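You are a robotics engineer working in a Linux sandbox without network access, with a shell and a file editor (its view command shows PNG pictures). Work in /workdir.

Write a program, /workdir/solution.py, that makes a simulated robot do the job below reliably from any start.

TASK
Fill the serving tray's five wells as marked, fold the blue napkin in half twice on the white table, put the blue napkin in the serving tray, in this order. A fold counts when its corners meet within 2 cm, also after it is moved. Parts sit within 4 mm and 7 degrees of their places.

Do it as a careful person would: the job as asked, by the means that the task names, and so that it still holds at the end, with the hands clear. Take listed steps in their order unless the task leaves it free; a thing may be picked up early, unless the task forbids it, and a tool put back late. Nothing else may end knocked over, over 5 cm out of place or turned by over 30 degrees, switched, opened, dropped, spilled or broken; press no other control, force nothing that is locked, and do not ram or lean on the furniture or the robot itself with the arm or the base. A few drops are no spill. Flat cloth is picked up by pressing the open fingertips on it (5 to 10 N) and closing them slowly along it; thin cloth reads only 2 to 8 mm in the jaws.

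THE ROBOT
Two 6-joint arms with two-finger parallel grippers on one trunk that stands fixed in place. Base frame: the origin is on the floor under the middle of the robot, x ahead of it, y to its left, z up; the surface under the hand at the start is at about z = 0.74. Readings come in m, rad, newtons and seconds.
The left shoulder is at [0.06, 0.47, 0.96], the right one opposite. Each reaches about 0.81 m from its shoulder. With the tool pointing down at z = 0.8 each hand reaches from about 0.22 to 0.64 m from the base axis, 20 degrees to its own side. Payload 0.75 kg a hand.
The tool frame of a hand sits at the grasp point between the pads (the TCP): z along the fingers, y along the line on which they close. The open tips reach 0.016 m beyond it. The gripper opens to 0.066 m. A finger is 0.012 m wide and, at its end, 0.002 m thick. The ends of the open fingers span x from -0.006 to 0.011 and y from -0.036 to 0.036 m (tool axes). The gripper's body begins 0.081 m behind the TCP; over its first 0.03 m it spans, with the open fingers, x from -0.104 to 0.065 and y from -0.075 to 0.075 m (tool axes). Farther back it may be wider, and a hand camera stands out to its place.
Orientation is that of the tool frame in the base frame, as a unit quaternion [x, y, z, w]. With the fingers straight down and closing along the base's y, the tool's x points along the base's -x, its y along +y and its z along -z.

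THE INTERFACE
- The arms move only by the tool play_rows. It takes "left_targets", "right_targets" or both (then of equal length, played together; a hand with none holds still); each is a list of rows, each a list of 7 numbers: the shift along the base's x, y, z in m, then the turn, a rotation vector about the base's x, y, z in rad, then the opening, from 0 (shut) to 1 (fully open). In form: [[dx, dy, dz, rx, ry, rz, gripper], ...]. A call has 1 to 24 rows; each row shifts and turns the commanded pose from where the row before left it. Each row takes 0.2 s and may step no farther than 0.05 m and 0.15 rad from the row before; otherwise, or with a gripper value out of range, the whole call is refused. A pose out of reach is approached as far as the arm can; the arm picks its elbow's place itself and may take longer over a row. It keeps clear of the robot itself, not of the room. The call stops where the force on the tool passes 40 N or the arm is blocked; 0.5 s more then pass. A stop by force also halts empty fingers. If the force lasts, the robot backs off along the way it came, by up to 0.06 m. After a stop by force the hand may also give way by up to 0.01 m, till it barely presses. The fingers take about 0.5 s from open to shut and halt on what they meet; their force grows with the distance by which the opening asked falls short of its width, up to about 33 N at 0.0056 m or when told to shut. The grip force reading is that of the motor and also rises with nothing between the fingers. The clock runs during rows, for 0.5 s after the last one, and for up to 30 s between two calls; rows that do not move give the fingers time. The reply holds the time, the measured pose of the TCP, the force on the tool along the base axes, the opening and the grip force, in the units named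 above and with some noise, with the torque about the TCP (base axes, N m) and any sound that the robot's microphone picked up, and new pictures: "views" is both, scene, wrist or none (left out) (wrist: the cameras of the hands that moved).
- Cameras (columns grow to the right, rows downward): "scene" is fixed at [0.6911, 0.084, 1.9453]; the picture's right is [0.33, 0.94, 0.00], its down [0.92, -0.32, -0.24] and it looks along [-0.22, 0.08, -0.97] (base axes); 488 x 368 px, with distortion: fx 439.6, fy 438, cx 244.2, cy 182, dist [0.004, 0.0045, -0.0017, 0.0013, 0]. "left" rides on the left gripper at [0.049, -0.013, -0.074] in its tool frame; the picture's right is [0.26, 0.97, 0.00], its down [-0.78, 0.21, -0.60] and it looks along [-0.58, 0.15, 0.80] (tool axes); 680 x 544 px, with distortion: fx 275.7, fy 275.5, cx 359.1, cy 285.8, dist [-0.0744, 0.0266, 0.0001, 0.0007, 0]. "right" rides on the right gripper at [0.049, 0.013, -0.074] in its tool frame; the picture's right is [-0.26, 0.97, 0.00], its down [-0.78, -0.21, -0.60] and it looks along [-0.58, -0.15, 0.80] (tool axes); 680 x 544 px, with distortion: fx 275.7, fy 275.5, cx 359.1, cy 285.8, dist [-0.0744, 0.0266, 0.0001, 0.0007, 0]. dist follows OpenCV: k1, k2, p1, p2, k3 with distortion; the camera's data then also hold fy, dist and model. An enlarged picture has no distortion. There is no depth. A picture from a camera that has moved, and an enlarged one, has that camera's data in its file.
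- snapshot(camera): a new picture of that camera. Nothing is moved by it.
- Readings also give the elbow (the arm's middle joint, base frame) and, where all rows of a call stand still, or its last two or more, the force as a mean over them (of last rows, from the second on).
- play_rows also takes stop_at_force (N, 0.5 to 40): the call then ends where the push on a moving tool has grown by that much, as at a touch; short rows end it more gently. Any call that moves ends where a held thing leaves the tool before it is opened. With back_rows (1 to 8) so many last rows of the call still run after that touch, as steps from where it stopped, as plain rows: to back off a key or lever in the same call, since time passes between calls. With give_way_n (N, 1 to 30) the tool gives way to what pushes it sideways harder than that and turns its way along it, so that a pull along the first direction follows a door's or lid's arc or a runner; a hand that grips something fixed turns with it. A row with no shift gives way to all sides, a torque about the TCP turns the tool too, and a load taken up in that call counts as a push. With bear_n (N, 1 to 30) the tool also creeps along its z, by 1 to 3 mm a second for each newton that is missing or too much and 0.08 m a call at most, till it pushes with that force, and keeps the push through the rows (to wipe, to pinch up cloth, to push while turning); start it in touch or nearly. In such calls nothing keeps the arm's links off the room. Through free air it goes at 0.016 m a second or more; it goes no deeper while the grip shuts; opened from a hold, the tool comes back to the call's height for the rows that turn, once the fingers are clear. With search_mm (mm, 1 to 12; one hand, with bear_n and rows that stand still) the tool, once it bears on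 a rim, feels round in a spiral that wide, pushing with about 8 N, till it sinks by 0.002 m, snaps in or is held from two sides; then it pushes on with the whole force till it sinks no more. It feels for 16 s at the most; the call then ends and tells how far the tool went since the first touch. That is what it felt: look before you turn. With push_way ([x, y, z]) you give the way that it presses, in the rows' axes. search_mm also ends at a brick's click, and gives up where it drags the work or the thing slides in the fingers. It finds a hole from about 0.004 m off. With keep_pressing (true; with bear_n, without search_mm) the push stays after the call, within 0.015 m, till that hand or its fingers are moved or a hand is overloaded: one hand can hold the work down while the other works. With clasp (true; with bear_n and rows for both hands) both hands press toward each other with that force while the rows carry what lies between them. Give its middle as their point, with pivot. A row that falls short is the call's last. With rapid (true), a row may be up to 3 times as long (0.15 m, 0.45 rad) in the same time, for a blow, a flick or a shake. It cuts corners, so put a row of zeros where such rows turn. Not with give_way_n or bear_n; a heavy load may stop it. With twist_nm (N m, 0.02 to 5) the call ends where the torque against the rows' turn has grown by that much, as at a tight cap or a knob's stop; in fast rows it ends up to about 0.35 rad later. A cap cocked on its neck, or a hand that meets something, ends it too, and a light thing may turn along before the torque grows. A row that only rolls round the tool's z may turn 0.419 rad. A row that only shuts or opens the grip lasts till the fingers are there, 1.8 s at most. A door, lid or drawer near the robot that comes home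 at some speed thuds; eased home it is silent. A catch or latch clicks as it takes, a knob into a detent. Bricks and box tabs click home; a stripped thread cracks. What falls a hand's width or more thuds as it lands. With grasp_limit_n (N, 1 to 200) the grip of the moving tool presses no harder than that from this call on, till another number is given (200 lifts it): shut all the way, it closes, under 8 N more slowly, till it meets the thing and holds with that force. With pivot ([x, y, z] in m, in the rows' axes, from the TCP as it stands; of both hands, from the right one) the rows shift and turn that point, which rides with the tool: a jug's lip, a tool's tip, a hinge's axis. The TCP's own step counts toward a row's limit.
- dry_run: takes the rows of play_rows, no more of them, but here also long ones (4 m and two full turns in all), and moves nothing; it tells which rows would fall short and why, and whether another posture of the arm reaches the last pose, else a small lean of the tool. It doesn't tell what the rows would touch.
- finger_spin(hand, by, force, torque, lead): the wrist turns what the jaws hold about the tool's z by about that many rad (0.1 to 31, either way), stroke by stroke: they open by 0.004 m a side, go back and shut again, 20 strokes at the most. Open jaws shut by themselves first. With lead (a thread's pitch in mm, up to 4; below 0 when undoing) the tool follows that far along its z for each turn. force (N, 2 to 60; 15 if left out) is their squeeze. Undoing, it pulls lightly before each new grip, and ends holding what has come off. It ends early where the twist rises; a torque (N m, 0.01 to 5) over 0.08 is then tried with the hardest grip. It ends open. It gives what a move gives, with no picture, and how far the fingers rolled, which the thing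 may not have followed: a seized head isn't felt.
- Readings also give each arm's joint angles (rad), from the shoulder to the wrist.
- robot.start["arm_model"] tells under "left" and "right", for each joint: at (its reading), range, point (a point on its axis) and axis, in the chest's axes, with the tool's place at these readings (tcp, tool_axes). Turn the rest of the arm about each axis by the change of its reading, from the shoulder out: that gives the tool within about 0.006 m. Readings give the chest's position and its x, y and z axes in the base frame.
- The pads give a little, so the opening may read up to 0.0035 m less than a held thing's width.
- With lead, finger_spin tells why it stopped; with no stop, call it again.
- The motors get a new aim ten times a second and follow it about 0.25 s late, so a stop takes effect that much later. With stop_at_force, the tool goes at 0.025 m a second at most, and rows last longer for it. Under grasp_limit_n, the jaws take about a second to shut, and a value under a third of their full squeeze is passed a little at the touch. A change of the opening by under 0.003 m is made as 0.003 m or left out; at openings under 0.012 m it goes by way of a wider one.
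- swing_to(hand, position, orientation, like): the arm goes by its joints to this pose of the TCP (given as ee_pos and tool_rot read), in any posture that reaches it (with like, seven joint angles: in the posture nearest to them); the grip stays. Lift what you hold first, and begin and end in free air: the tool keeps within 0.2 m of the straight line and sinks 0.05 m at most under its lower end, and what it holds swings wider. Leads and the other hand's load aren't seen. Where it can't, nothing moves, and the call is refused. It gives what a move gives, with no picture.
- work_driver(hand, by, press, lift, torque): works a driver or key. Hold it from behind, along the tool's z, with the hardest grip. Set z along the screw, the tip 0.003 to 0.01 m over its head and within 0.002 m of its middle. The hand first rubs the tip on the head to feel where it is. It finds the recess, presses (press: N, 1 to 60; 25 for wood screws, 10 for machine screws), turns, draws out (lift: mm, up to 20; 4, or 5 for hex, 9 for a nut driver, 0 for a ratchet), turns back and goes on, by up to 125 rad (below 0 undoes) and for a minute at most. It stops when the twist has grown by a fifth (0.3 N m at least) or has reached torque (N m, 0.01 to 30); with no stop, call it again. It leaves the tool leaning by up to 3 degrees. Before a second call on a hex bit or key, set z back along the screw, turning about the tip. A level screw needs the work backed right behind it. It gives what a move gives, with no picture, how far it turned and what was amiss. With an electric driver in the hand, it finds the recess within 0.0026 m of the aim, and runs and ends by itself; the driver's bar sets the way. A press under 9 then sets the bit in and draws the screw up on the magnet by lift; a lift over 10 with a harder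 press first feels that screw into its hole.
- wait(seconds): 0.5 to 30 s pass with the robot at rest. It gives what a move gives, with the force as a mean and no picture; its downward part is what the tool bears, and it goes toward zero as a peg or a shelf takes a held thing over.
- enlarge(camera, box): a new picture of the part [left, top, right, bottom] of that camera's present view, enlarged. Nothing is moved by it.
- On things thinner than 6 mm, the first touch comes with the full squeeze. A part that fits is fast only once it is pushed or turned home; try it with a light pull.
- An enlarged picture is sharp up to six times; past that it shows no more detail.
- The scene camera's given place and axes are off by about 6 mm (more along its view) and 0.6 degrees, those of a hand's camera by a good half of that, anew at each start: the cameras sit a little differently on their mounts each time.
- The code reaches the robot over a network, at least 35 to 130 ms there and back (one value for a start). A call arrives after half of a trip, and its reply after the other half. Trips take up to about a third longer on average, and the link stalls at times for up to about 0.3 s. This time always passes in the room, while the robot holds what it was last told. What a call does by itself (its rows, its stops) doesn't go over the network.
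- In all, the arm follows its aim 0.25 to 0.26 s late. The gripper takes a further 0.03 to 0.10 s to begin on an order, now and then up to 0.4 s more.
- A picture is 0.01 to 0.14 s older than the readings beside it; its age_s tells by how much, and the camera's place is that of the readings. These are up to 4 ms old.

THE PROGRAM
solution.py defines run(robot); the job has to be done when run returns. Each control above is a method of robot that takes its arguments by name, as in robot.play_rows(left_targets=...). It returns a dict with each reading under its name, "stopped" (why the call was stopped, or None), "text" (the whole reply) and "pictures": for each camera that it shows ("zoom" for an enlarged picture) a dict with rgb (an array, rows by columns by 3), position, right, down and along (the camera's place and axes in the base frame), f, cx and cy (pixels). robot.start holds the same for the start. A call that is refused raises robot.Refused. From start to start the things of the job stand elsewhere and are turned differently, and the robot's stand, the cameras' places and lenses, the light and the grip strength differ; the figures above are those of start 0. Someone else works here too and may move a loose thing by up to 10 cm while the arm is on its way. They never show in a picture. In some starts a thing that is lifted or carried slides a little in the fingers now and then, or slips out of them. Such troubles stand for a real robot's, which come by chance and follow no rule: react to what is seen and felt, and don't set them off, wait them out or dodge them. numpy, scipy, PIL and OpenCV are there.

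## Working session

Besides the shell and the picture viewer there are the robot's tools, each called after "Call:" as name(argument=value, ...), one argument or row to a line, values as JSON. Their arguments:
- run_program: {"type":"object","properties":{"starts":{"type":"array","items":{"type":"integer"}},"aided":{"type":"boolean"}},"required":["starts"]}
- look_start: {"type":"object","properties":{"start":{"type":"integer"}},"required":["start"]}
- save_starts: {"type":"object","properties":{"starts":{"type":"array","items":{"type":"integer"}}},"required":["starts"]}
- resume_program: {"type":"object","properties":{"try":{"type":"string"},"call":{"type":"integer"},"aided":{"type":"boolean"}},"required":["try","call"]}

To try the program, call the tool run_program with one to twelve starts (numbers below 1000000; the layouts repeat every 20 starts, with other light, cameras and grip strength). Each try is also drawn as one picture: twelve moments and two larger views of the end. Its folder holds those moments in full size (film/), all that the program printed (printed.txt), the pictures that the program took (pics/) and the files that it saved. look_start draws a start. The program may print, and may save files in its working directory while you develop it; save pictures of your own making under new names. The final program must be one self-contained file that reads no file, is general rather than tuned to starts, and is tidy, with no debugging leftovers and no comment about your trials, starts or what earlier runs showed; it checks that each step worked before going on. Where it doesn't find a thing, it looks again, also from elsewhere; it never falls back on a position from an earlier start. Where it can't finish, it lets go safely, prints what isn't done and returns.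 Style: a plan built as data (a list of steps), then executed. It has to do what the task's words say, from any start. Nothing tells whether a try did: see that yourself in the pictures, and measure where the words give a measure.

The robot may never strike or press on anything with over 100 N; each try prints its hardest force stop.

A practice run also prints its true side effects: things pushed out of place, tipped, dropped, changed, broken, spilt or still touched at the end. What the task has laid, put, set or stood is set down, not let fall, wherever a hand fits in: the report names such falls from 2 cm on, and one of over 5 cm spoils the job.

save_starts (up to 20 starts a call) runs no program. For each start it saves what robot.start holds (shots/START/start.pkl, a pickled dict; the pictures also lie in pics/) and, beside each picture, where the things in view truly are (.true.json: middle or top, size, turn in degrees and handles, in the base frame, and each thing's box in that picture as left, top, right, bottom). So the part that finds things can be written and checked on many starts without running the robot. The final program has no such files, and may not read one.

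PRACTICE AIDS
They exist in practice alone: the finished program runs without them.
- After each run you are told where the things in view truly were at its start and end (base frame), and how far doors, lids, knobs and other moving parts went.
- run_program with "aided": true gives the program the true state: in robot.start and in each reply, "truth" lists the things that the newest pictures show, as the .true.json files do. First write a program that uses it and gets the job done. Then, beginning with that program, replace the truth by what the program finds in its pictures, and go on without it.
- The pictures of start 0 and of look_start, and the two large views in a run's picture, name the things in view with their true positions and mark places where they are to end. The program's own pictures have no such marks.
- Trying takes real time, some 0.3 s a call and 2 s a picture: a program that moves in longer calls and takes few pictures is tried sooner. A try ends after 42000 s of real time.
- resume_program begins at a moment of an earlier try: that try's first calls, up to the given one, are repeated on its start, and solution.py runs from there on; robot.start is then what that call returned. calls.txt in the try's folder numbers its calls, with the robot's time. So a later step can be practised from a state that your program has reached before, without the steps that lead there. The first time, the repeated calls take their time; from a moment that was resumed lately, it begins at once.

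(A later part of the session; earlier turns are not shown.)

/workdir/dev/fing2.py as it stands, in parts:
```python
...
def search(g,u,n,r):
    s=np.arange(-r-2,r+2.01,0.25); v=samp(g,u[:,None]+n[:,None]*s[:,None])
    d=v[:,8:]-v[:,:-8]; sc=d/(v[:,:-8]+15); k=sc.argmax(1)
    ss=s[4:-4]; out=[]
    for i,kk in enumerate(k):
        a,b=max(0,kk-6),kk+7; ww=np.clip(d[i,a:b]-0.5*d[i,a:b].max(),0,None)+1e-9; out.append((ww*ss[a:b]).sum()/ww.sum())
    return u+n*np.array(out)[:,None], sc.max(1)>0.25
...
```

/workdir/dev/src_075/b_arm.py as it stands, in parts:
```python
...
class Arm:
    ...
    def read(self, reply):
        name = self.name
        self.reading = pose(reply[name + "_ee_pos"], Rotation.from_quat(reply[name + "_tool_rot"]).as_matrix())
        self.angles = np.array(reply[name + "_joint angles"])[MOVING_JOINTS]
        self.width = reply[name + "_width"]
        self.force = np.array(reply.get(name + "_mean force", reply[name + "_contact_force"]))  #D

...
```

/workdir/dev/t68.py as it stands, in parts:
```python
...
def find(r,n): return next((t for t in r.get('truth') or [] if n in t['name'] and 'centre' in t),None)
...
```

```bash
cd /workdir && cat src/z_dev.py && cat dev/clean.py && cat dev/t108.py dev/t109.py
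```

```text
# ---- development aids
import time, os, pickle
np.set_printoptions(precision=1, suppress=True, linewidth=200)
T0 = time.time()
CALLS = [0]
TRUTH = {}
LOG = open("log.txt", "w") if "runs" in os.getcwd() else None
def say(*a): print(*a, file=LOG, flush=True)
def note(*a): say("   ", *a)
def trace(body, reply, plans):
    odd = [l for l in reply["text"].split("\n") if not l.startswith(("left_", "right_", "chest", "t:")) and "joints allow" not in l]
    o = f'[{CALLS[0]}] t={reply["t"]:.1f} ({time.time()-T0:.0f})'
    for arm in plans: o += f' | {arm.name[0]} {1e3*arm.tool[:3,3]} e{1e3*gap(arm.aim,arm.reading)[:3]} F{arm.force.round()} w{1e3*arm.width:.1f}'
    say(o, *odd, reply["stopped"] or "")
class Spy:
    def __init__(s, robot):
        s._r = robot; s.start = robot.start; s.Refused = robot.Refused; s.log = [("start", {}, robot.start)]; s._see(robot.start)
    def _see(s, r):
        seen = set()
        for t in r.get("truth") or []:
            if t["name"] not in seen: TRUTH[t["name"]] = t; seen.add(t["name"])
    def __getattr__(s, name):
        def call(**k):
            r = getattr(s._r, name)(**k); CALLS[0] += 1; s._see(r)
            if LOG: pickle.dump((name, k, {a: b for a, b in r.items() if a != "pictures"}), open("calls.pkl", "ab"))
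            return r
        return call
def keep(kind, view, part, top, across=None, path="kept.pkl"):
    if LOG or path != "kept.pkl": pickle.dump(dict(kind=kind, call=CALLS[0], part=part.name, camera=view.camera.copy(), top=top, across=across, hidden=cv2.imencode(".png", view.hidden)[1], truth=next((t for n, t in TRUTH.items() if part.name in n and "label" not in n and "well" not in n and "tilt" in t), None)), open(path, "ab"))
def nap(tag=""):
    t = TRUTH.get("blue napkin")
    if t is None: return
    c = np.array(t["own_corners"]); d = lambda i, j: round(1e3 * np.linalg.norm(c[i] - c[j]))
    say("    NAPKIN", tag, (1e3 * c).round().astype(int).tolist(), t["top_z"], t["lies_open"], "d03 d12 d01 d23 d02 d13", d(0, 3), d(1, 2), d(0, 1), d(2, 3), d(0, 2), d(1, 3)); return c
def start_number():
    import re
    return int(re.search(r"start(\d+)", os.getcwd()).group(1))
V = {}
SEEN = [np.eye(3)[:2]]
def corners(): return np.array(TRUTH["blue napkin"]["own_corners"])
def seen_corners():
    c = corners(); return np.c_[np.c_[c[:, :2], np.ones(4)] @ SEEN[0].T, c[:, 2]]
def similar(a, b):
    a, b = a @ [1, 1j], b @ [1, 1j]; k = np.vdot(a - a.mean(), b - b.mean()) / np.vdot(a - a.mean(), a - a.mean()); t = b.mean() - k * a.mean()
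    return np.array([[k.real, -k.imag, t.real], [k.imag, k.real, t.imag]])
def map_truth(weave):
    if not TRUTH: return
    seen = weave.at(HALF_SIDE * np.array([-1, -1, 1, 1]), HALF_SIDE * np.array([1, -1, -1, 1]))[:, :2]
    SEEN[0] = similar(corners()[:, :2], seen)
    note("truth map residual", 1e3 * (seen_corners()[:, :2] - seen).ravel())
def ints(x): return np.round(1e3 * np.asarray(x)).astype(int).tolist()
def state(tag, arm, goal, frame):
    if not TRUTH: return
    axes = frame[:3, :3].T
    say("AT", tag, "tip off", ints(axes @ (lower_tip(arm) - goal)), "corners from goal", ints((seen_corners() - on_table(goal)) @ axes.T), "top", TRUTH["blue napkin"]["top_z"], "w", round(1e3 * arm.width, 1))
def spread(tag, frame=np.eye(4)):
    if not TRUTH: return
    c = seen_corners(); w = np.linalg.norm(c[:, None] - c, axis=2).max()
    say("SPREAD", tag, round(1e3 * w), ints((c - on_table(c[1:3].mean(0))) @ frame[:3, :3]), "at", ints(c[1:3].mean(0)[:2]), "top", TRUTH["blue napkin"]["top_z"], TRUTH["blue napkin"]["lies_open"])
def towed(arm, frame, index):
    if not TRUTH: return
    c = seen_corners(); tip = apply(arm.tool, TIP); line = tip - c.mean(0); w = np.linalg.norm(c[:, None] - c, axis=2).max()
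    say("TOWED", index, "tip", ints(tip - UP * TABLE_Z), "plan", round(np.degrees(heading(frame[:3, 1]))), "is", round(np.degrees(heading(line))), "len", ints(np.linalg.norm(line[:2])), "z", ints(c[:, 2].mean() - TABLE_Z), "spread", ints(w), "w", round(1e3 * arm.width, 1))
def hands(body):
    B = np.r_[HAND_BOXES, [[[-0.027, -0.06, -0.068], [0.027, 0.06, -0.04]]]]; P = np.concatenate([grid(*np.linspace(lo, hi, 5).T) for lo, hi in B]); a, b = body.left.tool, body.right.tool
    note("hands", round(1e3 * min(box_distance(apply(inverse(a) @ b, P), B), box_distance(apply(inverse(b) @ a, P), B))), ints(apply(b, TIP) - apply(a, TIP)), np.degrees(body.left.angles[3:]).round(), np.degrees(body.right.angles[3:]).round())
def run(robot):
    try: trial(robot)
    except Trouble as t: say("TROUBLE", t)
    except Exception:
        import traceback; say("CRASH", traceback.format_exc())
        if LOG is None: raise
class Keeper(pickle.Pickler):
    def persistent_id(s, o):
        if isinstance(o, Spy): return "robot"
        if isinstance(o, Part): return "part:" + o.name
        if isinstance(o, type) and globals().get(o.__name__) is o and o.__module__ == Part.__module__: return "class:" + o.__name__
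def checkpoint(path, index, body, tray, weave):
    body.overview._blurred = {}
    with open(path, "wb") as f: Keeper(f).dump((index, body, tray, weave, SEEN[0], CALLS[0], dict(TRUTH)))
def restore(path, spy):
    class Loader(pickle.Unpickler):
        def persistent_load(s, p):
            return spy if p == "robot" else next(x for x in PARTS if x.name == p[5:]) if p.startswith("part:") else globals()[p[6:]]
    index, body, tray, weave, SEEN[0], CALLS[0], truth = Loader(open(path, "rb")).load()
    TRUTH.update(truth)
    return index, body, tray, weave
def drive(robot, variant, skip=lambda step: False):
    """The whole plan, or a queued job (dev/jobs/START_*.json: run, call, V, do) from a checkpoint."""
    import glob, json
    s = start_number(); spy = Spy(robot); plan = make_plan(); first = 0; job = None
    V.update(json.load(open("/workdir/dev/V.json")))
    if robot.start["t"] > 0:
        for f in sorted(glob.glob(f"/workdir/dev/jobs/{s}_*.json")):
            try: os.rename(f, f + ".taken"); job = json.load(open(f + ".taken")); break
            except OSError: pass
        first, body, tray, weave = restore(f"/workdir/runs/{job['run']}_start{s}/ck_{job['call']}.pkl", spy)
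        plan = [step._replace(things=(weave,)) if step.things and isinstance(step.things[0], Weave) else step for step in plan]
        V.update(job["V"]); say("JOB", job)
        if job.get("do"): return globals()[job["do"]](body, tray, weave)
    else:
        if LOG: pickle.dump(robot.start, open("start.pkl", "wb"))
        body, tray, weave = Body(spy), Tray(), plan[6].things[0]; V.update(variant(s))
    say("VARIANT", V)
    for index, step in list(enumerate(plan))[first:(job or {}).get("until")]:
        if not job and skip(step): continue
        say("STEP", step.what, CALLS[0])
        if LOG and not job: checkpoint(f"ck_{CALLS[0]}.pkl", index, body, tray, weave)
        try: step.action(body, tray, *step.things)
        except Trouble as t:
            if step.action is not fill_well: raise
            say("TROUBLE", t)
    say("DONE")
"""Builds the clean solution.py from src/ without the development aids."""
import re, glob, sys, json, runpy
DEV = r'(?:note|say|trace|nap|state|spread|towed|map_truth|keep)\(|hands\(body\)'
V = json.load(open("dev/V.json"))
out = []
for path in sorted(glob.glob("src/[a-y]_*.py")):
    for line in open(path).read().split("\n")[:-1]:
        text = line.strip()
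        if re.match(rf'(?:for [^:]*: |if [^:]*: )?(?:{DEV})', text) or text.endswith("#D"): continue
        out.append(re.sub(rf'; (?:{DEV}).*$', '', line))
text = "\n".join(out) + "\n"
text = re.sub(r'V\["(\w+)"\]', lambda m: repr(V[m.group(1)]), text)
text = text.replace("except Trouble as t:", "except Trouble:")
target = sys.argv[1] if len(sys.argv) > 1 else "solution.py"
open(target, "w").write(text)
m = runpy.run_path(target); assert "run" in m
print("clean", len(out), "lines; longest", max(map(len, out)), "; left over:", re.findall(rf'\b(?:{DEV})', text))
import sys,re,glob,ast,numpy as np
for run in sys.argv[1:]:
  for d in sorted(glob.glob(f'/workdir/runs/{run}_start*')):
    t=open(d+'/log.txt').read(); a=t.find('AT laid')
    if a<0: continue
    t=t[a:t.find('STEP lay the')]; yaw=np.radians(float(re.findall(r'yaw (\S+)',open(d+'/log.txt').read())[-1])); R=np.array([[np.cos(yaw),-np.sin(yaw),0],[np.sin(yaw),np.cos(yaw),0],[0,0,1]])
    o=[]
    c=np.array(ast.literal_eval(re.search(r'goal (\[\[.*?\]\])',t).group(1))); c=c-c[1:3].mean(0); o.append(c[[0,3]][:,1:].ravel().astype(int).tolist())
    for m in re.findall(r'NAPKIN opened (\[\[.*?\]\])',t):
        c=np.array(ast.literal_eval(m)); c=(c-c[1:3].mean(0))@R; o.append(c[[0,3]][:,1:].ravel().round().astype(int).tolist())
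    m=re.search(r'SPREAD left off (\d+) (\[\[.*?\]\])',t); c=np.array(ast.literal_eval(m.group(2)))
    print(d[-12:].replace('_start',' '),*[' '.join(f'{v:3d}' for v in x)+' |' for x in o],' '.join(f'{v:3d}' for v in c[[0,3]][:,1:].ravel()),'=',m.group(1))
import sys,re,glob,cv2,numpy as np,pickle
T=[]
for a in sys.argv[1:]:
    d='/workdir/runs/'+a.replace('_','_start'); t=open(d+'/log.txt').read(); i=t.find('AT laid'); j=t.find('SPREAD left off')
    # pictures: the last left pictures before the swing
    fs=sorted(glob.glob(d+'/pics/*.png')); k=[n for n,f in enumerate(fs) if f.endswith('_scene.png') and fs[n-1].endswith(('left.png','right.png')) and fs[n-1].split('/')[-1][:3]==f.split('/')[-1][:3]]
    L=[f for f in fs[k[-1]-2:] if f.endswith('left.png')][:3]
    for f in L:
        im=cv2.resize(cv2.imread(f)[60:460,130:590],(330,287),interpolation=cv2.INTER_AREA); cv2.putText(im,a+' '+f.split('/')[-1][:3],(4,16),0,0.5,(0,0,255),1); T.append(im)
cv2.imwrite('/workdir/dev/t.png',np.vstack([np.hstack(T[i:i+3]) for i in range(0,len(T),3)]))
```

```bash
cd /workdir && cat src/b_arm.py
```

```text
# ---------------------------------------------------------------- the arms

FULL_OPENING, THINNEST_HOLD = 0.066, 0.0009
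TIP = np.array([0.0035, 0.0, 0.016])
FINGER_OUTLINE = np.array([[0.01593, 0.01748, -0.02], [0.00856, 0.0005, 0.01757],
                           [-0.00134, 0.00007, 0.01647], [-0.02433, 0.00638, -0.048]])
FINGER_LOOK = (1.0, 0.9, 0.9, 0.0)
MOVING_JOINTS = [0, 1, 3, 4, 5, 6]
LONGEST_SPAN = 0.586


class Trouble(Exception):
    """A step did not work out."""


def finger_outlines(width):
    return [(FINGER_OUTLINE + [0, width / 2, 0]) * [1, side, 1] for side in (-1, 1)]


def finger_edges(width):
    edges = Edges()
    for outline in finger_outlines(width):
        for index, count in enumerate((14, 5, 20)):
            ends = outline[index:index + 2]
            edges += Edges.line(*(ends if outline[0, 1] > 0 else ends[::-1]), FINGER_LOOK, count)
    return edges


class Arm:
    """One arm: its kinematics, and what the pictures have shown of how its tool truly lies.

    The error of the readings is put down to offsets of the six joints, of the tool on the wrist, and of the whole arm
    in the scene camera's frame. Each fitted hand picture refines these offsets.
    """

    SPREAD = np.r_[0.012, 0.012, 0.015, 0.03, 0.025, 0.04, [0.001] * 3, 0.004, 0.004, 0.01, 0.015, 0.015, 0.002, 0.012]
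    UNEXPLAINED = np.r_[[0.001] * 3, [0.003] * 3]

    def __init__(self, name, start):
        self.name, self.hand = name, 1 if name == "right" else -1
        model = start["arm_model"][name]
        chest = pose(start["chest position"], np.array(start["chest axes"]).T)
        self.joint_points = apply(chest, np.array(model["point"])[MOVING_JOINTS])
        self.joint_axes = unit(np.array(model["axis"])[MOVING_JOINTS] @ chest[:3, :3].T)
        self.rest_angles = np.array(model["at"])[MOVING_JOINTS]
        self.limits = np.array(model["range"])[MOVING_JOINTS]
        self.rest_tool = chest @ pose(model["tcp"], Rotation.from_matrix(np.array(model["tool_axes"]).T).as_matrix())
        self.shoulder = self.joint_points[1]
        self.wrist = apply(inverse(self.rest_tool), self.joint_points[4])
        self.offsets = np.zeros(len(self.SPREAD))
        self.covariance = np.diag(self.SPREAD ** 2)
        self.extra = np.zeros(6)
        self.read(start)
        self.senses = np.zeros(6)
        self.restart(nudged(self.reading, 0.85 * self.lead(self.angles)))
        self.opening = min(self.width, FULL_OPENING)
        self.mount = inverse(self.reading) @ View(start["pictures"][name]).camera
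        self.mount_share = 0.5

    def read(self, reply):
        name = self.name
        self.reading = pose(reply[name + "_ee_pos"], Rotation.from_quat(reply[name + "_tool_rot"]).as_matrix())
        self.angles = np.array(reply[name + "_joint angles"])[MOVING_JOINTS]
        self.width = reply[name + "_width"]
        self.force = np.array(reply.get(name + "_mean force", reply[name + "_contact_force"]))  #D

    def restart(self, command):
        """Takes note that the robot holds this command and has come to rest."""
        self.command, self.aim, self.trim = command, self.reading, np.zeros(6)

    def correct(self):
        """Takes what the arm has fallen short of its aim as something to make up for in the next short moves."""
        self.trim, self.aim = self.trim + gap(self.reading, self.aim), self.reading

    def lead(self, angles):
        """How far the command has to be ahead of the reading to make up for weight and for the joints' friction."""
        tool, slopes = self.kinematics(angles)
        lever = -slopes[2] - np.cross(slopes[3:].T, tool[:3, :3] @ self.wrist)[:, 2]
        sag = [0, 3.02 * lever[1] - 0.23, 0.98 * lever[2] + 0.21, 0, 0.04 - 2.24 * slopes[2, 4], 0]
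        slack = np.array([0.25, 0.03 + 1.46 * lever[1], 0.47, 0.12, 0.08, 0.32])
        return slopes @ np.radians(0.9 * slack * self.senses - sag)

    def rows(self, plan, plain):
        """The rows of play_rows for a list of readings with their openings, and the command after each of them.

        Plain rows keep the lead as it is. A row that moves the fingers gets a small shift, or it would wait for them.
        """
        rows, commands, aim, angles, opening = [], [self.command], self.aim, self.angles_for(self.aim), self.opening
        for reading, width in plan:
            if plain:
                command = nudged(reading, gap(self.aim, self.command))
            else:
                before, angles = angles, self.angles_for(reading)
                self.senses = np.clip(self.senses + wrap(angles - before) / 0.001, -1, 1)
                self.trim *= np.exp(-np.linalg.norm(gap(aim, reading)[:3]) / 0.1)
                command = nudged(reading, self.lead(angles) + self.trim)
            step = gap(commands[-1], command)
            if len(plan) > 2 and width != opening and np.linalg.norm(step[:2]) < 0.00095:
                step[:2] += unit(reading[:2, 0]) * np.copysign(0.001, step[:2] @ reading[:2, 0])
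            step /= max(1.0, np.linalg.norm(step[:3]) / 0.0495, np.linalg.norm(step[3:]) / 0.148)
            rows.append([*step.tolist(), float(np.clip(width / FULL_OPENING, 0, 1))])
            commands.append(nudged(commands[-1], step))
            aim, opening = reading, width
        return rows, commands[1:]

    def kinematics(self, angles):
        """The tool's pose at these joint angles, and how it moves with each of them."""
        frame, axes, points = np.eye(4), [], []
        for axis, point, change in zip(self.joint_axes, self.joint_points, angles - self.rest_angles):
            axes.append(frame[:3, :3] @ axis)
            points.append(apply(frame, point))
            rotation = cv2.Rodrigues(axis * change)[0]
            frame = frame @ pose(point - rotation @ point, rotation)
        tool = frame @ self.rest_tool
        return tool, np.r_[np.cross(axes, tool[:3, 3] - points).T, np.transpose(axes)]

    def angles_for(self, tool, wrist=None):
        """The joint angles that give this pose, with the elbow up and the wrist bent down (1), up (-1) or as it is."""
        reach = apply(tool, self.wrist) - self.shoulder
        rest_reach = self.joint_points[4] - self.shoulder
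        swing = wrap(heading(reach) - heading(rest_reach)) * self.joint_axes[0, 2]
        angles = np.r_[self.rest_angles[0] + swing, 0.3, 1.6, 0.0, 1.2, 0.0]
        angles[5] = turn_vector(tool[:3, :3] @ self.kinematics(angles)[0][:3, :3].T) @ self.kinematics(angles)[1][3:, 5]
        for _ in range(14):
            reached, slopes = self.kinematics(angles)
            step = np.linalg.solve(slopes.T @ slopes + 1e-5 * np.eye(6), slopes.T @ gap(reached, tool))
            angles = angles + step / max(1.0, 2.5 * abs(step).max())
            if abs(step).max() < 2e-4:
                break
        if angles[4] * (wrist or self.angles[4]) < 0:
            angles[3:] = angles[3:] * [1, -1, 1] + [np.pi, 0, np.pi]
        return np.r_[angles[:3], wrap(angles[3:])]

    def bring(self, angles, joints, point, target):
        """Changes these three of the angles till the point, given in the tool's frame, is at the target."""
        for _ in range(5):
            tool, slopes = self.kinematics(angles)
            moves = slopes[:3, joints] + np.cross(slopes[3:, joints].T, tool[:3, :3] @ point).T
            missing = target - apply(tool, point)
            angles[joints] += np.linalg.solve(moves.T @ moves + 1e-5 * np.eye(3), moves.T @ missing)
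        return self.kinematics(angles)[0]

    def wrist_way(self, angles, wrist_angles, tips):
        """Readings that take the fingertips through these points while the wrist turns evenly to these angles."""
        angles, way = angles.copy(), []
        for tip, wrist in zip(tips, np.linspace(angles[3:], wrist_angles, len(tips) + 1)[1:]):
            angles[3:] = wrist
            way.append(self.bring(angles, [0, 1, 2], TIP, tip))
        return way

    def way_between(self, start, end, step):
        """Poses on the straight way from after start up to end; a wide turn goes round as the wrist allows."""
        way, angles = [start], [self.angles_for(tool) for tool in (start, end)]
        stages = int(abs(angles[1][5] - angles[0][5]) // 1.8) * 2
        for share in np.arange(1, stages) / max(stages, 1):
            turned = self.kinematics(angles[0] + share * (angles[1] - angles[0]))[0]
            way += straight(way[-1], pose(between(start, end, share)[:3, 3], turned), step)
        return way[1:] + straight(way[-1], end, step)

    def route(self, tools, step):
        """Readings that lead through these true poses."""
        way = [self.aim]
        for tool in tools:
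            way += self.way_between(way[-1], self.reading_for(tool), step)
        return way[1:]

    def span(self, tool):
        """How far the arm is stretched; a wrist below the shoulder counts for more, as the shoulder nears its stop."""
        reach = apply(tool, self.wrist) - self.shoulder - self.shift
        return np.linalg.norm(reach) + 0.28 * max(0.0, -reach[2])

    @property
    def shift(self):
        """Where the base's origin lies by the scene camera's reckoning."""
        return self.offsets[12:15]

    def bearing(self, point):
        return heading(point - self.shoulder)

    def reaches(self, tool, spare=0.0):
        if self.span(tool) > LONGEST_SPAN - spare:
            return False
        angles = self.angles_for(self.reading_for(tool))
        return bool((angles > self.limits[:, 0] + 0.12).all() and (angles < self.limits[:, 1] - 0.12).all())

    def leaning(self, tool, axis=None, spare=0.0):
        """This pose, leant about the fingertips (and about the axis, if given) just enough to be in reach."""
        tip = apply(tool, TIP)
        axis = np.cross(UP, level(self.bearing(tip))) if axis is None else axis
        options = [nudged(tool, np.r_[0, 0, 0, axis * angle * way], tip)
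                   for angle in np.arange(0, 1.0, 0.01) for way in (1, -1)]
        fitting = [option for option in options if self.span(option) <= LONGEST_SPAN - spare]
        return fitting[0] if fitting else min(options, key=self.span)

    def effects(self, reading, angles):
        """How each of the offsets shifts and turns the tool."""
        axes = np.kron(np.eye(2), reading[:3, :3])
        about_up = np.r_[np.cross(UP, reading[:3, 3] - [0.5, 0.1, 0]), UP]
        return np.c_[self.kinematics(angles)[1], axes, np.eye(6)[:, :3], about_up]

    @property
    def tool(self):
        """Where the tool truly is."""
        return nudged(self.reading, self.effects(self.reading, self.angles) @ self.offsets + self.extra)

    @property
    def aim_tool(self):
        """Where the tool would truly be, had it reached its aim."""
        return nudged(self.tool, gap(self.reading, self.aim))

    def reading_for(self, tool, wrist=None):
        """The reading at which the tool truly has this pose."""
        error = self.effects(tool, self.angles_for(tool, wrist)) @ self.offsets + self.extra
        return nudged(tool, -error)

    def find_mount(self, view):
        """Finds where the hand camera sits on the tool from the outline of the fingers."""
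        edges = finger_edges(self.width)
        across, along = np.arange(-0.010, 0.0101, 0.0014), np.arange(-0.018, 0.0181, 0.003)
        shifts = grid(across, across, along) @ self.mount[:3, :3].T
        rough = best_camera(view, edges, self.mount, np.zeros(3), np.c_[shifts, 0 * shifts], 4)
        spread = np.r_[[0.006] * 3, [0.005] * 3]
        fit = Fit(view, lambda x: edges, lambda x: nudged(self.mount, x * spread), gap(self.mount, rough) / spread)
        if fit.share > self.mount_share and fit.count > 40:
            self.mount, self.mount_share = nudged(self.mount, fit.x * spread), fit.share

    def view(self, picture):
        """A hand picture with the camera's true pose as far as known, and the fingers marked as hiding the rest."""
        view = View(picture)
        if self.mount_share < 0.75 and self.width > 0.06:
            self.find_mount(view)
        view.camera = self.tool @ self.mount
        for back, tip, far_tip, root in finger_outlines(self.width):
            outline = np.r_[np.linspace(tip + 1.8 * (back - tip), tip, 8),
                            np.linspace(far_tip, far_tip + 1.3 * (root - far_tip), 8)]
            pixels = view.project(outline, self.mount)
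            border = view.size[0] * (tip[1] > 0)
            rest = [[pixels[-1, 0], 2 * view.size[1]], [border, 2 * view.size[1]], [border, pixels[0, 1]]]
            cv2.fillPoly(view.hidden, [np.r_[pixels, rest].astype(np.int32)], 1)
        view.hidden = cv2.dilate(view.hidden, np.ones((5, 5)))
        return view

    def take_bearings(self, view, edges_from, loose=0.0):
        """Refines the offsets from known edges in a hand picture; edges_from(eye) gives those seen from there.

        The thing with these edges may have slid by about the distance loose. Returns how it has moved, or None if
        the edges are not found.
        """
        effects = self.effects(self.reading, self.angles)
        root = np.linalg.cholesky(self.covariance)
        expected = effects @ self.offsets
        tool = nudged(self.reading, expected)
        slides = loose * np.eye(6)[:, [0, 1, 5]] * [1, 1, 3]
        steps = np.c_[effects @ root, np.diag(self.UNEXPLAINED), slides]
        camera, guess = tool @ self.mount, np.zeros(steps.shape[1])
        edges = edges_from(camera[:3, 3])
        doubt = np.linalg.norm(steps, axis=1)
        rough = camera
        if doubt[3:].max() > 0.02 or doubt[:3].max() > 0.006:
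            shifts, turns = np.arange(-0.036, 0.0361, 0.006), np.arange(-0.12, 0.121, 0.03)
            rough = best_camera(view, edges, camera, tool[:3, 3], grid(shifts, shifts, [0], [0], [0], turns), 5)
        if doubt[3:].max() > 0.012 or doubt[:3].max() > 0.003:
            shifts, turns = np.array([-0.005, 0, 0.005]), np.arange(-0.03, 0.031, 0.015)
            rough = best_camera(view, edges, rough, tool[:3, 3], grid(shifts, shifts, shifts, turns, turns, turns), 3)
            guess = np.linalg.pinv(steps) @ gap(tool, rough @ inverse(self.mount))
        fit = Fit(view, lambda x: edges, lambda x: nudged(self.reading, expected + steps @ x) @ self.mount, guess)
        note("bearings", self.name, fit.count, round(fit.share, 2), round(np.linalg.norm(fit.x), 1), 1e3 * (steps @ fit.x), 1e3 * fit.x[-3:] * loose)
        if fit.count < 25 or fit.share < (0.3 if np.linalg.norm(fit.x) < 2 else 0.55) or np.linalg.norm(fit.x) > 6:
            return None
        size = len(self.offsets)
        self.offsets = self.offsets + root @ fit.x[:size]
        self.covariance = root @ fit.covariance[:size, :size] @ root.T + np.diag((0.01 * self.SPREAD) ** 2)
        self.extra = self.UNEXPLAINED * fit.x[size:size + 6]
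        view.camera = self.tool @ self.mount
        return nudged(np.eye(4), -slides @ fit.x[-3:], self.tool[:3, 3])


def between(start, end, share):
    return nudged(start, share * gap(start, end))


def straight(start, end, step):
    """Poses from after start up to end, no farther apart than step."""
    way = gap(start, end)
    count = int(max(1, np.ceil(np.linalg.norm(way[:3]) / step), np.ceil(np.linalg.norm(way[3:]) / 0.14)))
    return [nudged(start, way * (index + 1) / count) for index in range(count)]


def raised(tool, height):
    return pose(tool[:3, 3] + UP * height, tool)


def tip_at(point, axes):
    """The tool pose that puts the middle between the fingertips at this point."""
    return pose(point - axes[:3, :3] @ TIP, axes)


class Body:
    """The robot: moves its arms to true poses and takes its pictures."""

    def __init__(self, robot):
        self.robot = robot
        self.arms = {name: Arm(name, robot.start) for name in HANDS}
        self.left, self.right = self.arms["left"], self.arms["right"]
        self.overview = View(robot.start["pictures"]["scene"])
        self.scene_shift = np.zeros(3)
        self.pictures = {}
        for arm in self.arms.values():
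            arm.view(robot.start["pictures"][arm.name])

    def play(self, ways, openings=None, **options):
        """Plays a list of readings for each arm, a row each; returns why the arms stopped early, if they did.

        An arm's opening is one number, reached gradually, or a list with one for each row. Where an arm falls a
        little short of a row, the remaining rows are played all the same.
        """
        count = max(len(way) for way in ways.values())
        plans = {}
        for arm, way in ways.items():
            opening = (openings or {}).get(arm, arm.opening)
            widths = opening if np.ndim(opening) else np.linspace(arm.opening, opening, count + 1)[1:]
            plans[arm] = list(zip(way + way[-1:] * (count - len(way)), widths))
        done = 0
        while done < count:
            last = min(done + 24, count)
            parts = {arm: arm.rows(plan[done:last], "bear_n" in options) for arm, plan in plans.items()}
            reply = self.robot.play_rows(**{arm.name + "_targets": rows for arm, (rows, _) in parts.items()},
                                         **{key: options[key] for key in options if last == count or key != "views"})
            short = re.search(r"out of reach.*?row (\d+)", reply["text"])
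            played = int(short.group(1)) if short else last - done
            done += played
            self.pictures = reply["pictures"]
            for arm in self.arms.values():
                arm.read(reply)
            for arm, plan in plans.items():
                (arm.aim, arm.opening), arm.command = plan[done - 1], parts[arm][1][played - 1]
            trace(self, reply, plans)
            astray = max(np.linalg.norm(gap(arm.reading, arm.aim)[:3]) for arm in plans)
            for arm in plans:
                if reply["stopped"] or "bear_n" in options or f"{arm.name} hand out of" in reply["text"]:
                    arm.restart(arm.reading)
            if reply["stopped"]:
                return reply["stopped"]
            if short and astray > 0.04:
                raise Trouble("a pose is out of the arm's reach")
        return None

    def move(self, goals, openings=None, step=0.04, rest=0, **options):
        """Moves each arm through its true pose or list of them; the arms start together."""
        ways = {arm: arm.route(goal if isinstance(goal, list) else [goal], step) for arm, goal in goals.items()}
        return self.play({arm: way + way[-1:] * rest for arm, way in ways.items()}, openings, **options)

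    def glide(self, arm, tools, step, **options):
        """Moves through true poses near the straight wrist, in more rows where the joints have to turn fast."""
        coarse = [arm.aim] + arm.route(tools, step)
        changes = abs(np.diff([arm.angles_for(tool) for tool in coarse], axis=0)).max(1)
        way = [between(start, end, share) for start, end, change in zip(coarse, coarse[1:], changes)
               for share in np.linspace(0, 1, int(min(5, change // 0.22 + 1)) + 1)[1:]]
        stopped = self.play({arm: way + way[-1:]}, **options)
        arm.correct()
        return stopped

    def swing(self, arm, reading, wrist):
        """Goes by the joints to a reading, with the wrist bent down (1) or up (-1); by stages if that is refused."""
        start, end = arm.angles, arm.angles_for(reading, wrist)
        try:
            if start[4] < -0.6 and V.pop("stages", 0): raise self.robot.Refused("test")  #D
            self.swing_joints(arm, end)
        except self.robot.Refused:
            for angles in np.linspace(start, end, 4)[1:]:
                self.swing_joints(arm, angles)
        if arm.angles[4] * wrist < 0:
            raise Trouble("the wrist did not turn over")

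    def swing_joints(self, arm, angles):
        arm.senses = np.clip(arm.senses + (angles - arm.angles) / 0.001, -1, 1)
        reading = arm.kinematics(angles)[0]
        command = nudged(reading, arm.lead(angles))
        reply = self.robot.swing_to(hand=arm.name, position=command[:3, 3].tolist(),
                                    orientation=Rotation.from_matrix(command[:3, :3]).as_quat().tolist(),
                                    like=np.insert(angles, 2, 0.0).tolist())
        self.pictures = {}
        arm.read(reply)
        arm.aim = reading
        trace(self, reply, [arm])
        arm.restart(arm.reading if reply["stopped"] else command)
        if reply["stopped"]:
            raise Trouble(f"an arm was stopped on its way ({reply['stopped']})")

    def grip(self, openings, rows=1, **options):
        return self.play({arm: [arm.aim] * rows for arm in openings}, openings, **options)

    def travel(self, goals, openings=None, **options):
        """Moves through free air and notes how far each arm fell short."""
        stopped = self.move(goals, openings, rest=1, **options)
        if stopped:
            raise Trouble(f"an arm was stopped on its way ({stopped})")
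        for arm in goals:
            arm.correct()

    def ease(self, arm, point, target, step=0.006, **options):
        """Brings a point of the tool's frame to a target near by, with the shoulder's lift and the wrist alone.

        The tool tilts a little, but no stiff joint has to turn back against its friction.
        """
        angles, start, shift = arm.angles_for(arm.aim), apply(arm.aim, point), target - apply(arm.aim_tool, point)
        shares = np.linspace(0, 1, int(np.linalg.norm(shift) / step) + 2)[1:]
        way = [arm.bring(angles, [1, 3, 4], point, start + share * shift) for share in shares]
        stopped = self.play({arm: way + way[-1:]}, **options)
        arm.correct()
        return stopped

    def hand_view(self, arm):
        """What the hand camera shows now."""
        if arm.name not in self.pictures:
            self.pictures.update(self.robot.snapshot(camera=arm.name)["pictures"])
        return arm.view(self.pictures[arm.name])

    def scene_view(self, points=None):
        """A new picture from the scene camera, enlarged round the points if there are any."""
        if points is None:
            view = View(self.robot.snapshot(camera="scene")["pictures"]["scene"])
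        else:
            pixels = self.overview.project(points)
            low = np.clip(pixels.min(0), 0, self.overview.size - 20)
            high = np.clip(pixels.max(0), low + 20, self.overview.size)
            view = View(self.robot.enlarge(camera="scene", box=[int(v) for v in (*low, *high)])["pictures"]["zoom"])
        view.camera[:3, 3] += self.scene_shift
        return view
```

```bash
cd /workdir && python3 dev/t108.py 076 077 083; python3 dev/t109.py 083_345 083_354 083_346
```

```text
076 300  60  24  52  30 |  60  24  52  32 |  -3   0  -3   0 |  -3   2  -3   2 = 12
076 301  68  16  51  28 |  68  16  50  28 |  48  18  -6   2 |  -6   5  -6   4 = 12
076 302  61  26  52  33 |  60  26  51  33 |  -3   2  -3   1 |  -3   3  -3   2 = 10
076 303  55  23  45  32 |  55  23  45  32 |  -9   0 -11   1 | -10   1 -11   2 = 14
076 305  69  27  57  34 |  68  26  55  34 | -16   0 -16   0 | -16   1 -16   1 = 20
076 309  76   8  62  23 |  75  10  62  22 |  -7   6 -14   0 |  -7   8 -14   2 = 17
076 311  65  24  51  33 |  65  24  52  33 |  -6   1  -7   1 |  -6   2  -7   2 = 12
076 313  54  28  49  29 |  53  28  49  30 |  -2   0  -6   0 |  -2   2  -6   2 = 11
076 314  62  24  53  30 |  63  24  52  30 |   2   1   1   1 |   2   2   1   2 = 9
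076 318  62  29  54  33 |  61  29  53  32 |  -3   2  -2   1 |  -3   3  -2   2 = 11
076 319  66  26  52  31 |  66  27  52  32 |  -4   2  -4   1 |  -4   3  -4   2 = 9
076 367  60  26  52  30 |  60  26  53  30 |   0   1  -1   2 |   0   2  -1   3 = 9
077 320  66  24  54  33 |  66  24  53  32 |   1   0   1   1 |   1   1   1   2 = 12
077 321  54  29  51  27 |  53  30  50  28 |  36  30  -6   4 |  -3   3  -6   3 = 13
077 323  63  28  57  33 |  62  28  55  34 |   1   1  -1   1 |   1   2  -1   2 = 10
077 324  63  25  54  29 |  62  26  54  30 |   0   2   0   2 |   0   3   0   3 = 10
077 326  56  24  46  30 |  55  23  46  30 |  -2   0  -5   0 |  -2   1  -5   1 = 10
077 328  72  16  60  28 |  71  16  60  28 |  71  10  56  24 | -16   1 -16   1 = 20
077 330  63  27  56  29 |  61  28  55  29 |   3   2   4   1 |   3   3   4   2 = 10
077 334  65  23  57  30 |  64  24  56  32 |   3   0   2   2 |   3   1   2   3 = 13
077 335  64  23  54  31 |  64  24  54  31 |   3   4   2   3 |   3   5   2   4 = 12
077 337  60  27  55  31 |  58  28  54  32 |   2   0  -1   2 |   2   1  -1   3 = 12
077 339  75  20  56  32 |  74  20  55  32 |  -4   2  -2   1 |  -4   3  -2   2 = 8
077 387  62  30  57  32 |  62  30  57  32 |   0   1  -1   1 |   0   2  -1   2 = 9
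083 340  65  27  56  31 |  64  28  56  31 |   2   1   1   1 |   2   2   1   2 = 10
083 342  61  30  56  32 |  61  30  55  32 |  -4   1  -5   1 |  -4   2  -5   2 = 13
083 345  73  16  57  27 |  72  16  57  28 |  65  20  52  22 | -21   2 -21   1 = 25
083 349  66  25  55  32 |  66  25  54  32 |   2   0   1   1 |   2   1   1   2 = 13
083 351  65  27  56  31 |  64  27  55  31 |   2   0   1   1 |   2   1   1   2 = 12
083 352  61  25  54  30 |  61  25  52  31 |   2   1   0   1 |   2   2   0   2 = 11
083 353  67  28  59  32 |  65  28  58  32 |   3   2   2   0 |   3   3   2   2 = 13
083 354  73  19  56  31 |  72  19  56  31 |  69  17  51  26 | -18   2 -19   1 = 22
083 356  66  18  56  29 |  66  18  55  30 |   7   2   5   2 |   7   4   5   4 = 13
083 357  68  23  60  28 |  67  23  59  27 |  63  27  52  25 | -19   1 -19   1 = 23
083 358  73  17  47  32 |  72  17  47  32 |   4   0   1   0 |   4   1   1   1 = 17
083 407  59  28  53  31 |  58  28  52  31 |   1   0  -2   1 |   1   1  -2   2 = 14Traceback (most recent call last):
  File "/workdir/dev/t109.py", line 4, in <module>
    d='/workdir/runs/'+a.replace('_','_start'); t=open(d+'/log.txt').read(); i=t.find('AT laid'); j=t.find('SPREAD left off')
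                                                  ~~~~^^^^^^^^^^^^^^
FileNotFoundError: [Errno 2] No such file or directory: '/workdir/runs/083_start346/log.txt'
```

View /workdir/dev/t.png

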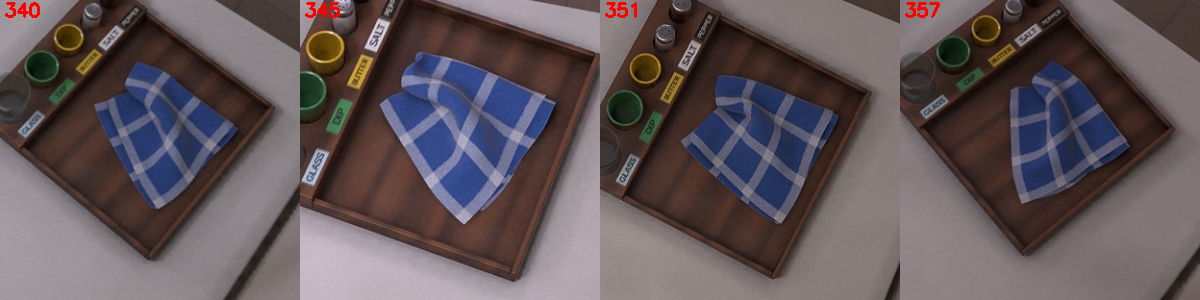

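```bash
cd /workdir && python3 dev/t109.py 083_345 083_354 083_351
```

```text
(no output)
```

View /workdir/dev/t.png

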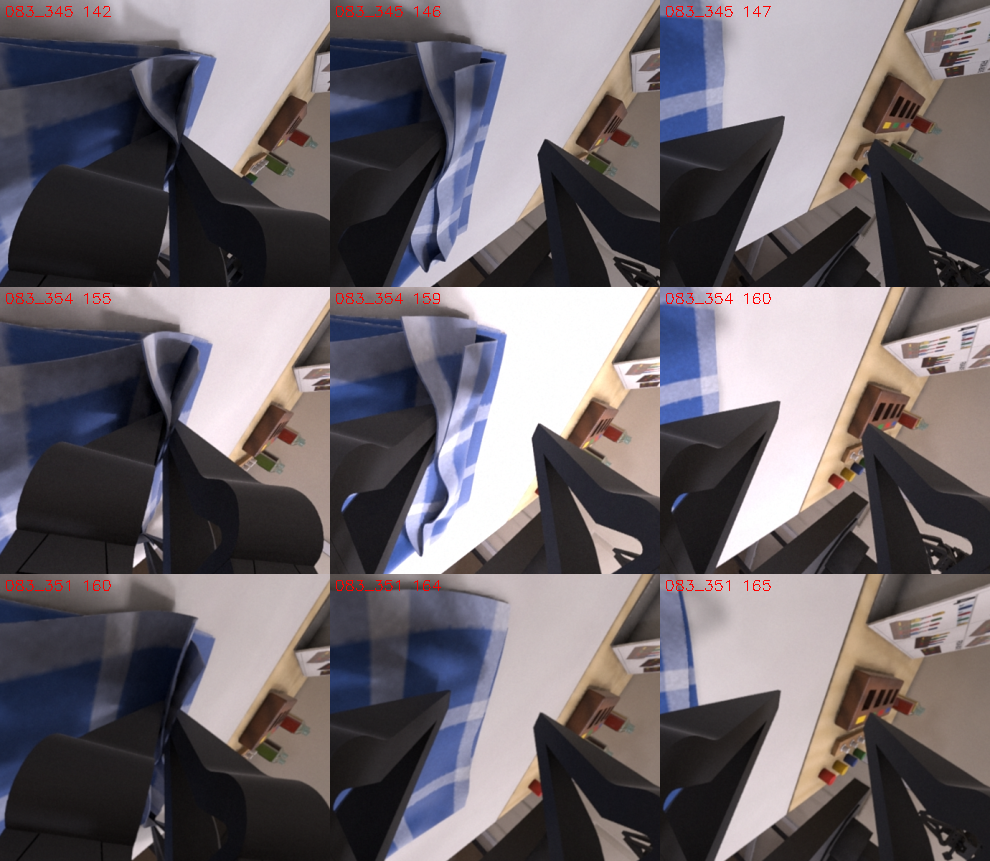

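```bash
cd /workdir && grep -E "^AT|held|hands|SPREAD|NAPKIN|yaw|test lift" runs/083_start345/log.txt | cut -c1-220 | tail -32; cat > dev/t111.py <<'E'
import sys,re,glob,ast,numpy as np
for run in sys.argv[1:]:
  for d in sorted(glob.glob(f'/workdir/runs/{run}_start*')):
    T=open(d+'/log.txt').read(); a=T.find('AT laid')
    if a<0: continue
    g=lambda tag: (lambda m:(np.array(ast.literal_eval(m.group(1))),np.array(ast.literal_eval(m.group(2))),m.group(3)))(list(re.finditer(r'AT '+tag+r' tip off (\[.*?\]) corners from goal (\[\[.*?\]\]) top \S+ w (\S+)',T))[0])
    o=[]
    for tag in ('shut','seen','laid'):
        tip,c,w=g(tag); o.append((c[[0,3]]-tip).ravel().tolist())
    t=T[a:T.find('STEP lay the')]
    m=re.search(r'SPREAD left off (\d+) (\[\[.*?\]\])',t); c=np.array(ast.literal_eval(m.group(2)))
    op=re.findall(r'NAPKIN opened (\[\[.*?\]\])',t); z=np.array(ast.literal_eval(op[-1]))[[0,3],2]-743
    print(d[-12:].replace('_start',' '),*[' '.join(f'{v:3d}' for v in x)+' |' for x in o[1:]],'tip',*[f'{v:3d}' for v in tip],w,'| z',*[f'{v:3d}' for v in z],'|',' '.join(f'{v:3d}' for v in c[[0,3]][:,:2].ravel()),'=',m.group(1))
E
python3 dev/t111.py 076 077 083
```

```text
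    NAPKIN closed [[321, 138, 741], [313, -226, 741], [634, -239, 741], [641, 124, 741]] 0.756 0.93 d03 d12 d01 d23 d02 d13 320 321 364 363 490 480
    NAPKIN hanging [[593, 82, 762], [583, -279, 756], [587, -286, 759], [598, 75, 772]] 0.937 0.1 d03 d12 d01 d23 d02 d13 13 9 361 361 368 355
    NAPKIN laid [[526, 90, 741], [530, -272, 741], [531, -276, 742], [513, 86, 742]] 0.762 0.51 d03 d12 d01 d23 d02 d13 14 4 362 362 366 358
SPREAD fold1 371 [[2, 368, 1], [-1, 3, 1], [1, -3, 2], [-10, 363, 2]] at [525, -272] top 0.758 0.51
AT pinned tip off [-4, 4, 4] corners from goal [[152, 42, 1], [151, -323, 1], [151, -328, 2], [140, 38, 2]] top 0.759 w 2.0
AT open tip off [-1, 0, 0] corners from goal [[153, 43, 1], [151, -324, 1], [151, -328, 2], [142, 38, 2]] top 0.762 w 55.4
AT slid tip off [0, 2, 0] corners from goal [[42, 30, 5], [39, -335, 1], [40, -339, 2], [33, 26, 6]] top 0.763 w 55.4
AT round tip off [0, -1, -1] corners from goal [[42, 29, 8], [39, -335, 1], [40, -339, 2], [34, 25, 10]] top 0.757 w 55.4
AT shut tip off [-1, 0, 4] corners from goal [[39, 27, 22], [39, -334, 1], [40, -338, 2], [30, 23, 22]] top 0.766 w 2.0
    held [39, 28, -10]
AT seen tip off [-39, -28, 9] corners from goal [[1, 0, 22], [0, -361, 1], [2, -365, 2], [-8, -5, 22]] top 0.766 w 2.0
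    NAPKIN closed [[522, 91, 762], [513, -258, 741], [513, -262, 742], [514, 84, 763]] 0.767 0.49 d03 d12 d01 d23 d02 d13 11 4 350 347 354 343
    hands 55 [-114, 6, -4] [-106.  -38.  -25.] [-75.  25.  97.]
    test lift 2.0
    hands 57 [-106, -19, -7] [-111.  -39.  -19.] [-62.  29.  85.]
    hands 58 [-106, -13, -9] [-126.  -54.   -6.] [-36.  54.  53.]
AT drawn tip off [-41, 219, 187] corners from goal [[2, 245, 196], [-2, 4, 1], [-1, 0, 2], [-7, 237, 203]] top 0.943 w 2.0
    yaw 7.553051920607423 1.2963954169021865
    hands 71 [-102, -52, -5] [-117.  -34.   -4.] [-75.  16.  88.]
    hands 61 [-109, -40, 9] [-118.  -33.   -1.] [-89.  15. 102.]
    hands 61 [-111, -37, 11] [-121.  -32.    3.] [-120.   15.  131.]
AT laid tip off [-38, 41, 15] corners from goal [[-7, 78, 18], [1, 6, 1], [1, 3, 2], [-7, 62, 29]] top 0.774 w 2.0
    NAPKIN opened [[534, 9, 758], [551, -59, 741], [552, -63, 742], [536, -6, 769]] 0.778 0.25 d03 d12 d01 d23 d02 d13 19 4 72 65 76 62
    NAPKIN opened [[543, 3, 762], [551, -59, 741], [552, -63, 742], [538, -10, 764]] 0.771 0.25 d03 d12 d01 d23 d02 d13 14 4 66 59 70 56
SPREAD left off 25 [[10, -21, 2], [0, 2, 1], [0, -2, 2], [1, -21, 1]] at [547, -57] top 0.77 0.27
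SPREAD before carry 25 [[13, -19, 2], [-1, 2, 1], [1, -2, 2], [4, -21, 1]] at [547, -57] top 0.77 0.27
    NAPKIN closed [[564, -78, 741], [551, -57, 741], [553, -61, 742], [556, -80, 741]] 0.766 0.26 d03 d12 d01 d23 d02 d13 8 5 25 19 20 24
    NAPKIN opened [[547, 273, 747], [564, 294, 747], [559, 292, 748], [541, 277, 747]] 0.782 0.21 d03 d12 d01 d23 d02 d13 7 5 27 23 22 29
SPREAD END 29 [[-15, -20, 7], [3, 1, 7], [-3, -1, 8], [-21, -16, 7]] at [558, 300] top 0.782 0.21
076 300  46  25  12  34  20  13 |  47  22  12  34  14  18 | tip -40  40  14 2.0 | z  -1  -1 |   8  -3  -4  -3 = 12
076 301  41  29  13  32  24  13 |  32  36   5  32  19  17 | tip -40  41  13 2.0 | z  16   1 |   7  -6  -2  -6 = 12
076 302  45  27  13  33  21  16 |  44  25  14  33  16  21 | tip -42  38  13 1.9 | z   0  -1 |   4  -3  -6  -3 = 10
076 303  45  26  11  31  21  14 |  44  25  11  32  15  20 | tip -43  38  13 2.1 | z  -2  -1 |   6 -10  -6 -11 = 14
076 305  38  32  13  33  24  14 |  38  28  12  34  16  19 | tip -39  39  16 1.8 | z  -2  -2 |   2 -16  -6 -16 = 20
076 309  45  27   8  34  23  12 |  37  33  -4  34  19  11 | tip -40  39  14 1.9 | z   5  -1 |  10  -7  -5 -14 = 17
076 311  44  30  12  36  22  14 |  43  29  11  36  15  20 | tip -44  39  14 1.8 | z  -1  -1 |   1  -6  -7  -7 = 12
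076 313  44  26  11  32  21  13 |  44  22  17  32  17  18 | tip -40  38  13 2.0 | z  -1  -1 |   5  -2  -5  -6 = 11
076 314  43  28   8  33  21  13 |  44  24  12  33  15  18 | tip -40  40  13 1.9 | z  -1  -1 |   4   2  -5   1 = 9
076 318  45  27  14  33  21  15 |  44  24  16  32  16  20 | tip -41  39  14 1.9 | z   0  -1 |   5  -3  -6  -2 = 11
076 319  39  30  14  32  23  12 |  37  31  14  32  17  19 | tip -42  39  14 1.9 | z   0  -1 |   0  -4  -6  -4 = 9
076 367  42  28  10  34  22  11 |  43  22  14  34  14  18 | tip -40  39  13 1.9 | z  -1   0 |   5   0  -4  -1 = 9
077 320  44  26  12  33  21  14 |  43  27  11  32  15  20 | tip -35  41  14 1.9 | z  -2  -1 |  11   1   1   1 = 12
077 321  44  28  12  33  23  13 |  44  21  19  34  18  17 | tip -38  40  12 2.0 | z  28   3 |  10  -3   1  -6 = 13
077 323  46  28  11  34  22  16 |  47  23  16  34  17  21 | tip -41  41  13 2.0 | z  -1  -1 |   8   1  -2  -1 = 10
077 324  44  26  13  34  21  13 |  43  24  15  34  15  19 | tip -37  41  12 2.0 | z   0   0 |  10   0   2   0 = 10
077 326  45  28  12  34  23  14 |  43  26  12  33  16  18 | tip -39  41  13 2.1 | z  -2  -2 |   8  -2  -2  -5 = 10
077 328  44  26  11  33  22  13 |  40  30   4  33  18  16 | tip -37  40  14 2.1 | z   9  22 |  10 -16   1 -16 = 20
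077 330  42  29  11  32  24  12 |  42  24  15  32  17  17 | tip -36  41  13 2.2 | z   0  -1 |   8   3  -1   4 = 10
077 334  46  25  14  31  19  16 |  47  23  11  32  15  18 | tip -37  41  14 1.9 | z  -2   0 |  11   3  -2   2 = 13
077 335  46  26  10  33  20  14 |  46  23  12  33  13  20 | tip -39  42  12 2.0 | z   2   1 |   9   3  -3   2 = 12
077 337  46  24  10  31  17  15 |  47  19  15  31  14  19 | tip -40  42  14 2.0 | z  -2   0 |   7   2  -5  -1 = 12
077 339  39  31  13  34  23  14 |  32  37   7  34  18  19 | tip -39  40  14 1.7 | z   0  -1 |   4  -4  -2  -2 = 8
077 387  45  27  13  36  21  15 |  45  22  18  36  17  20 | tip -40  42  13 2.0 | z  -1  -1 |   8   0  -2  -1 = 9
083 340  44  24  13  30  19  14 |  42  24  15  32  15  19 | tip -36  43  13 2.1 | z  -1  -1 |   9   2  -1   1 = 10
083 342  45  30  10  36  22  14 |  47  24  17  37  19  19 | tip -40  42  15 1.8 | z  -1  -1 |  11  -4   1  -5 = 13
083 345  40  28  13  31  23  13 |  31  37   3  31  21  14 | tip -38  41  15 2.0 | z  19  21 |  10 -21   1 -21 = 25
083 349  44  28  14  34  22  15 |  43  29  13  34  18  20 | tip -38  42  13 1.8 | z  -2  -1 |  12   2   2   1 = 13
083 351  43  27  13  30  23  13 |  42  24  15  31  15  19 | tip -36  44  13 2.2 | z  -2  -1 |  11   2   1   1 = 12
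083 352  43  30  12  35  22  16 |  43  26  13  33  19  18 | tip -37  43  13 2.0 | z  -1  -1 |   7   2  -3   0 = 11
083 353  44  29  13  33  22  16 |  43  26  16  33  18  20 | tip -37  43  14 2.0 | z   0  -1 |  12   3   2   2 = 13
083 354  40  29  11  33  22  13 |  36  33   6  33  16  18 | tip -38  42  14 1.7 | z  15  24 |   8 -18  -1 -19 = 22
083 356  44  27   9  32  22  13 |  45  26   7  34  16  18 | tip -36  42  13 1.9 | z   1   1 |  10   7   0   5 = 13
083 357  41  27  13  32  22  12 |  38  29   9  29  21  14 | tip -37  42  15 1.8 | z  25  23 |  11 -19   1 -19 = 23
083 358  58  28  -1  43  24   4 |  52  34   4  45   8  19 | tip -44  42  14 2.0 | z  -2  -2 |  15   4   3   1 = 17
083 407  45  28  12  34  23  15 |  46  24  16  33  18  19 | tip -38  43  13 1.8 | z  -2  -1 |  13   1   2  -2 = 14
```

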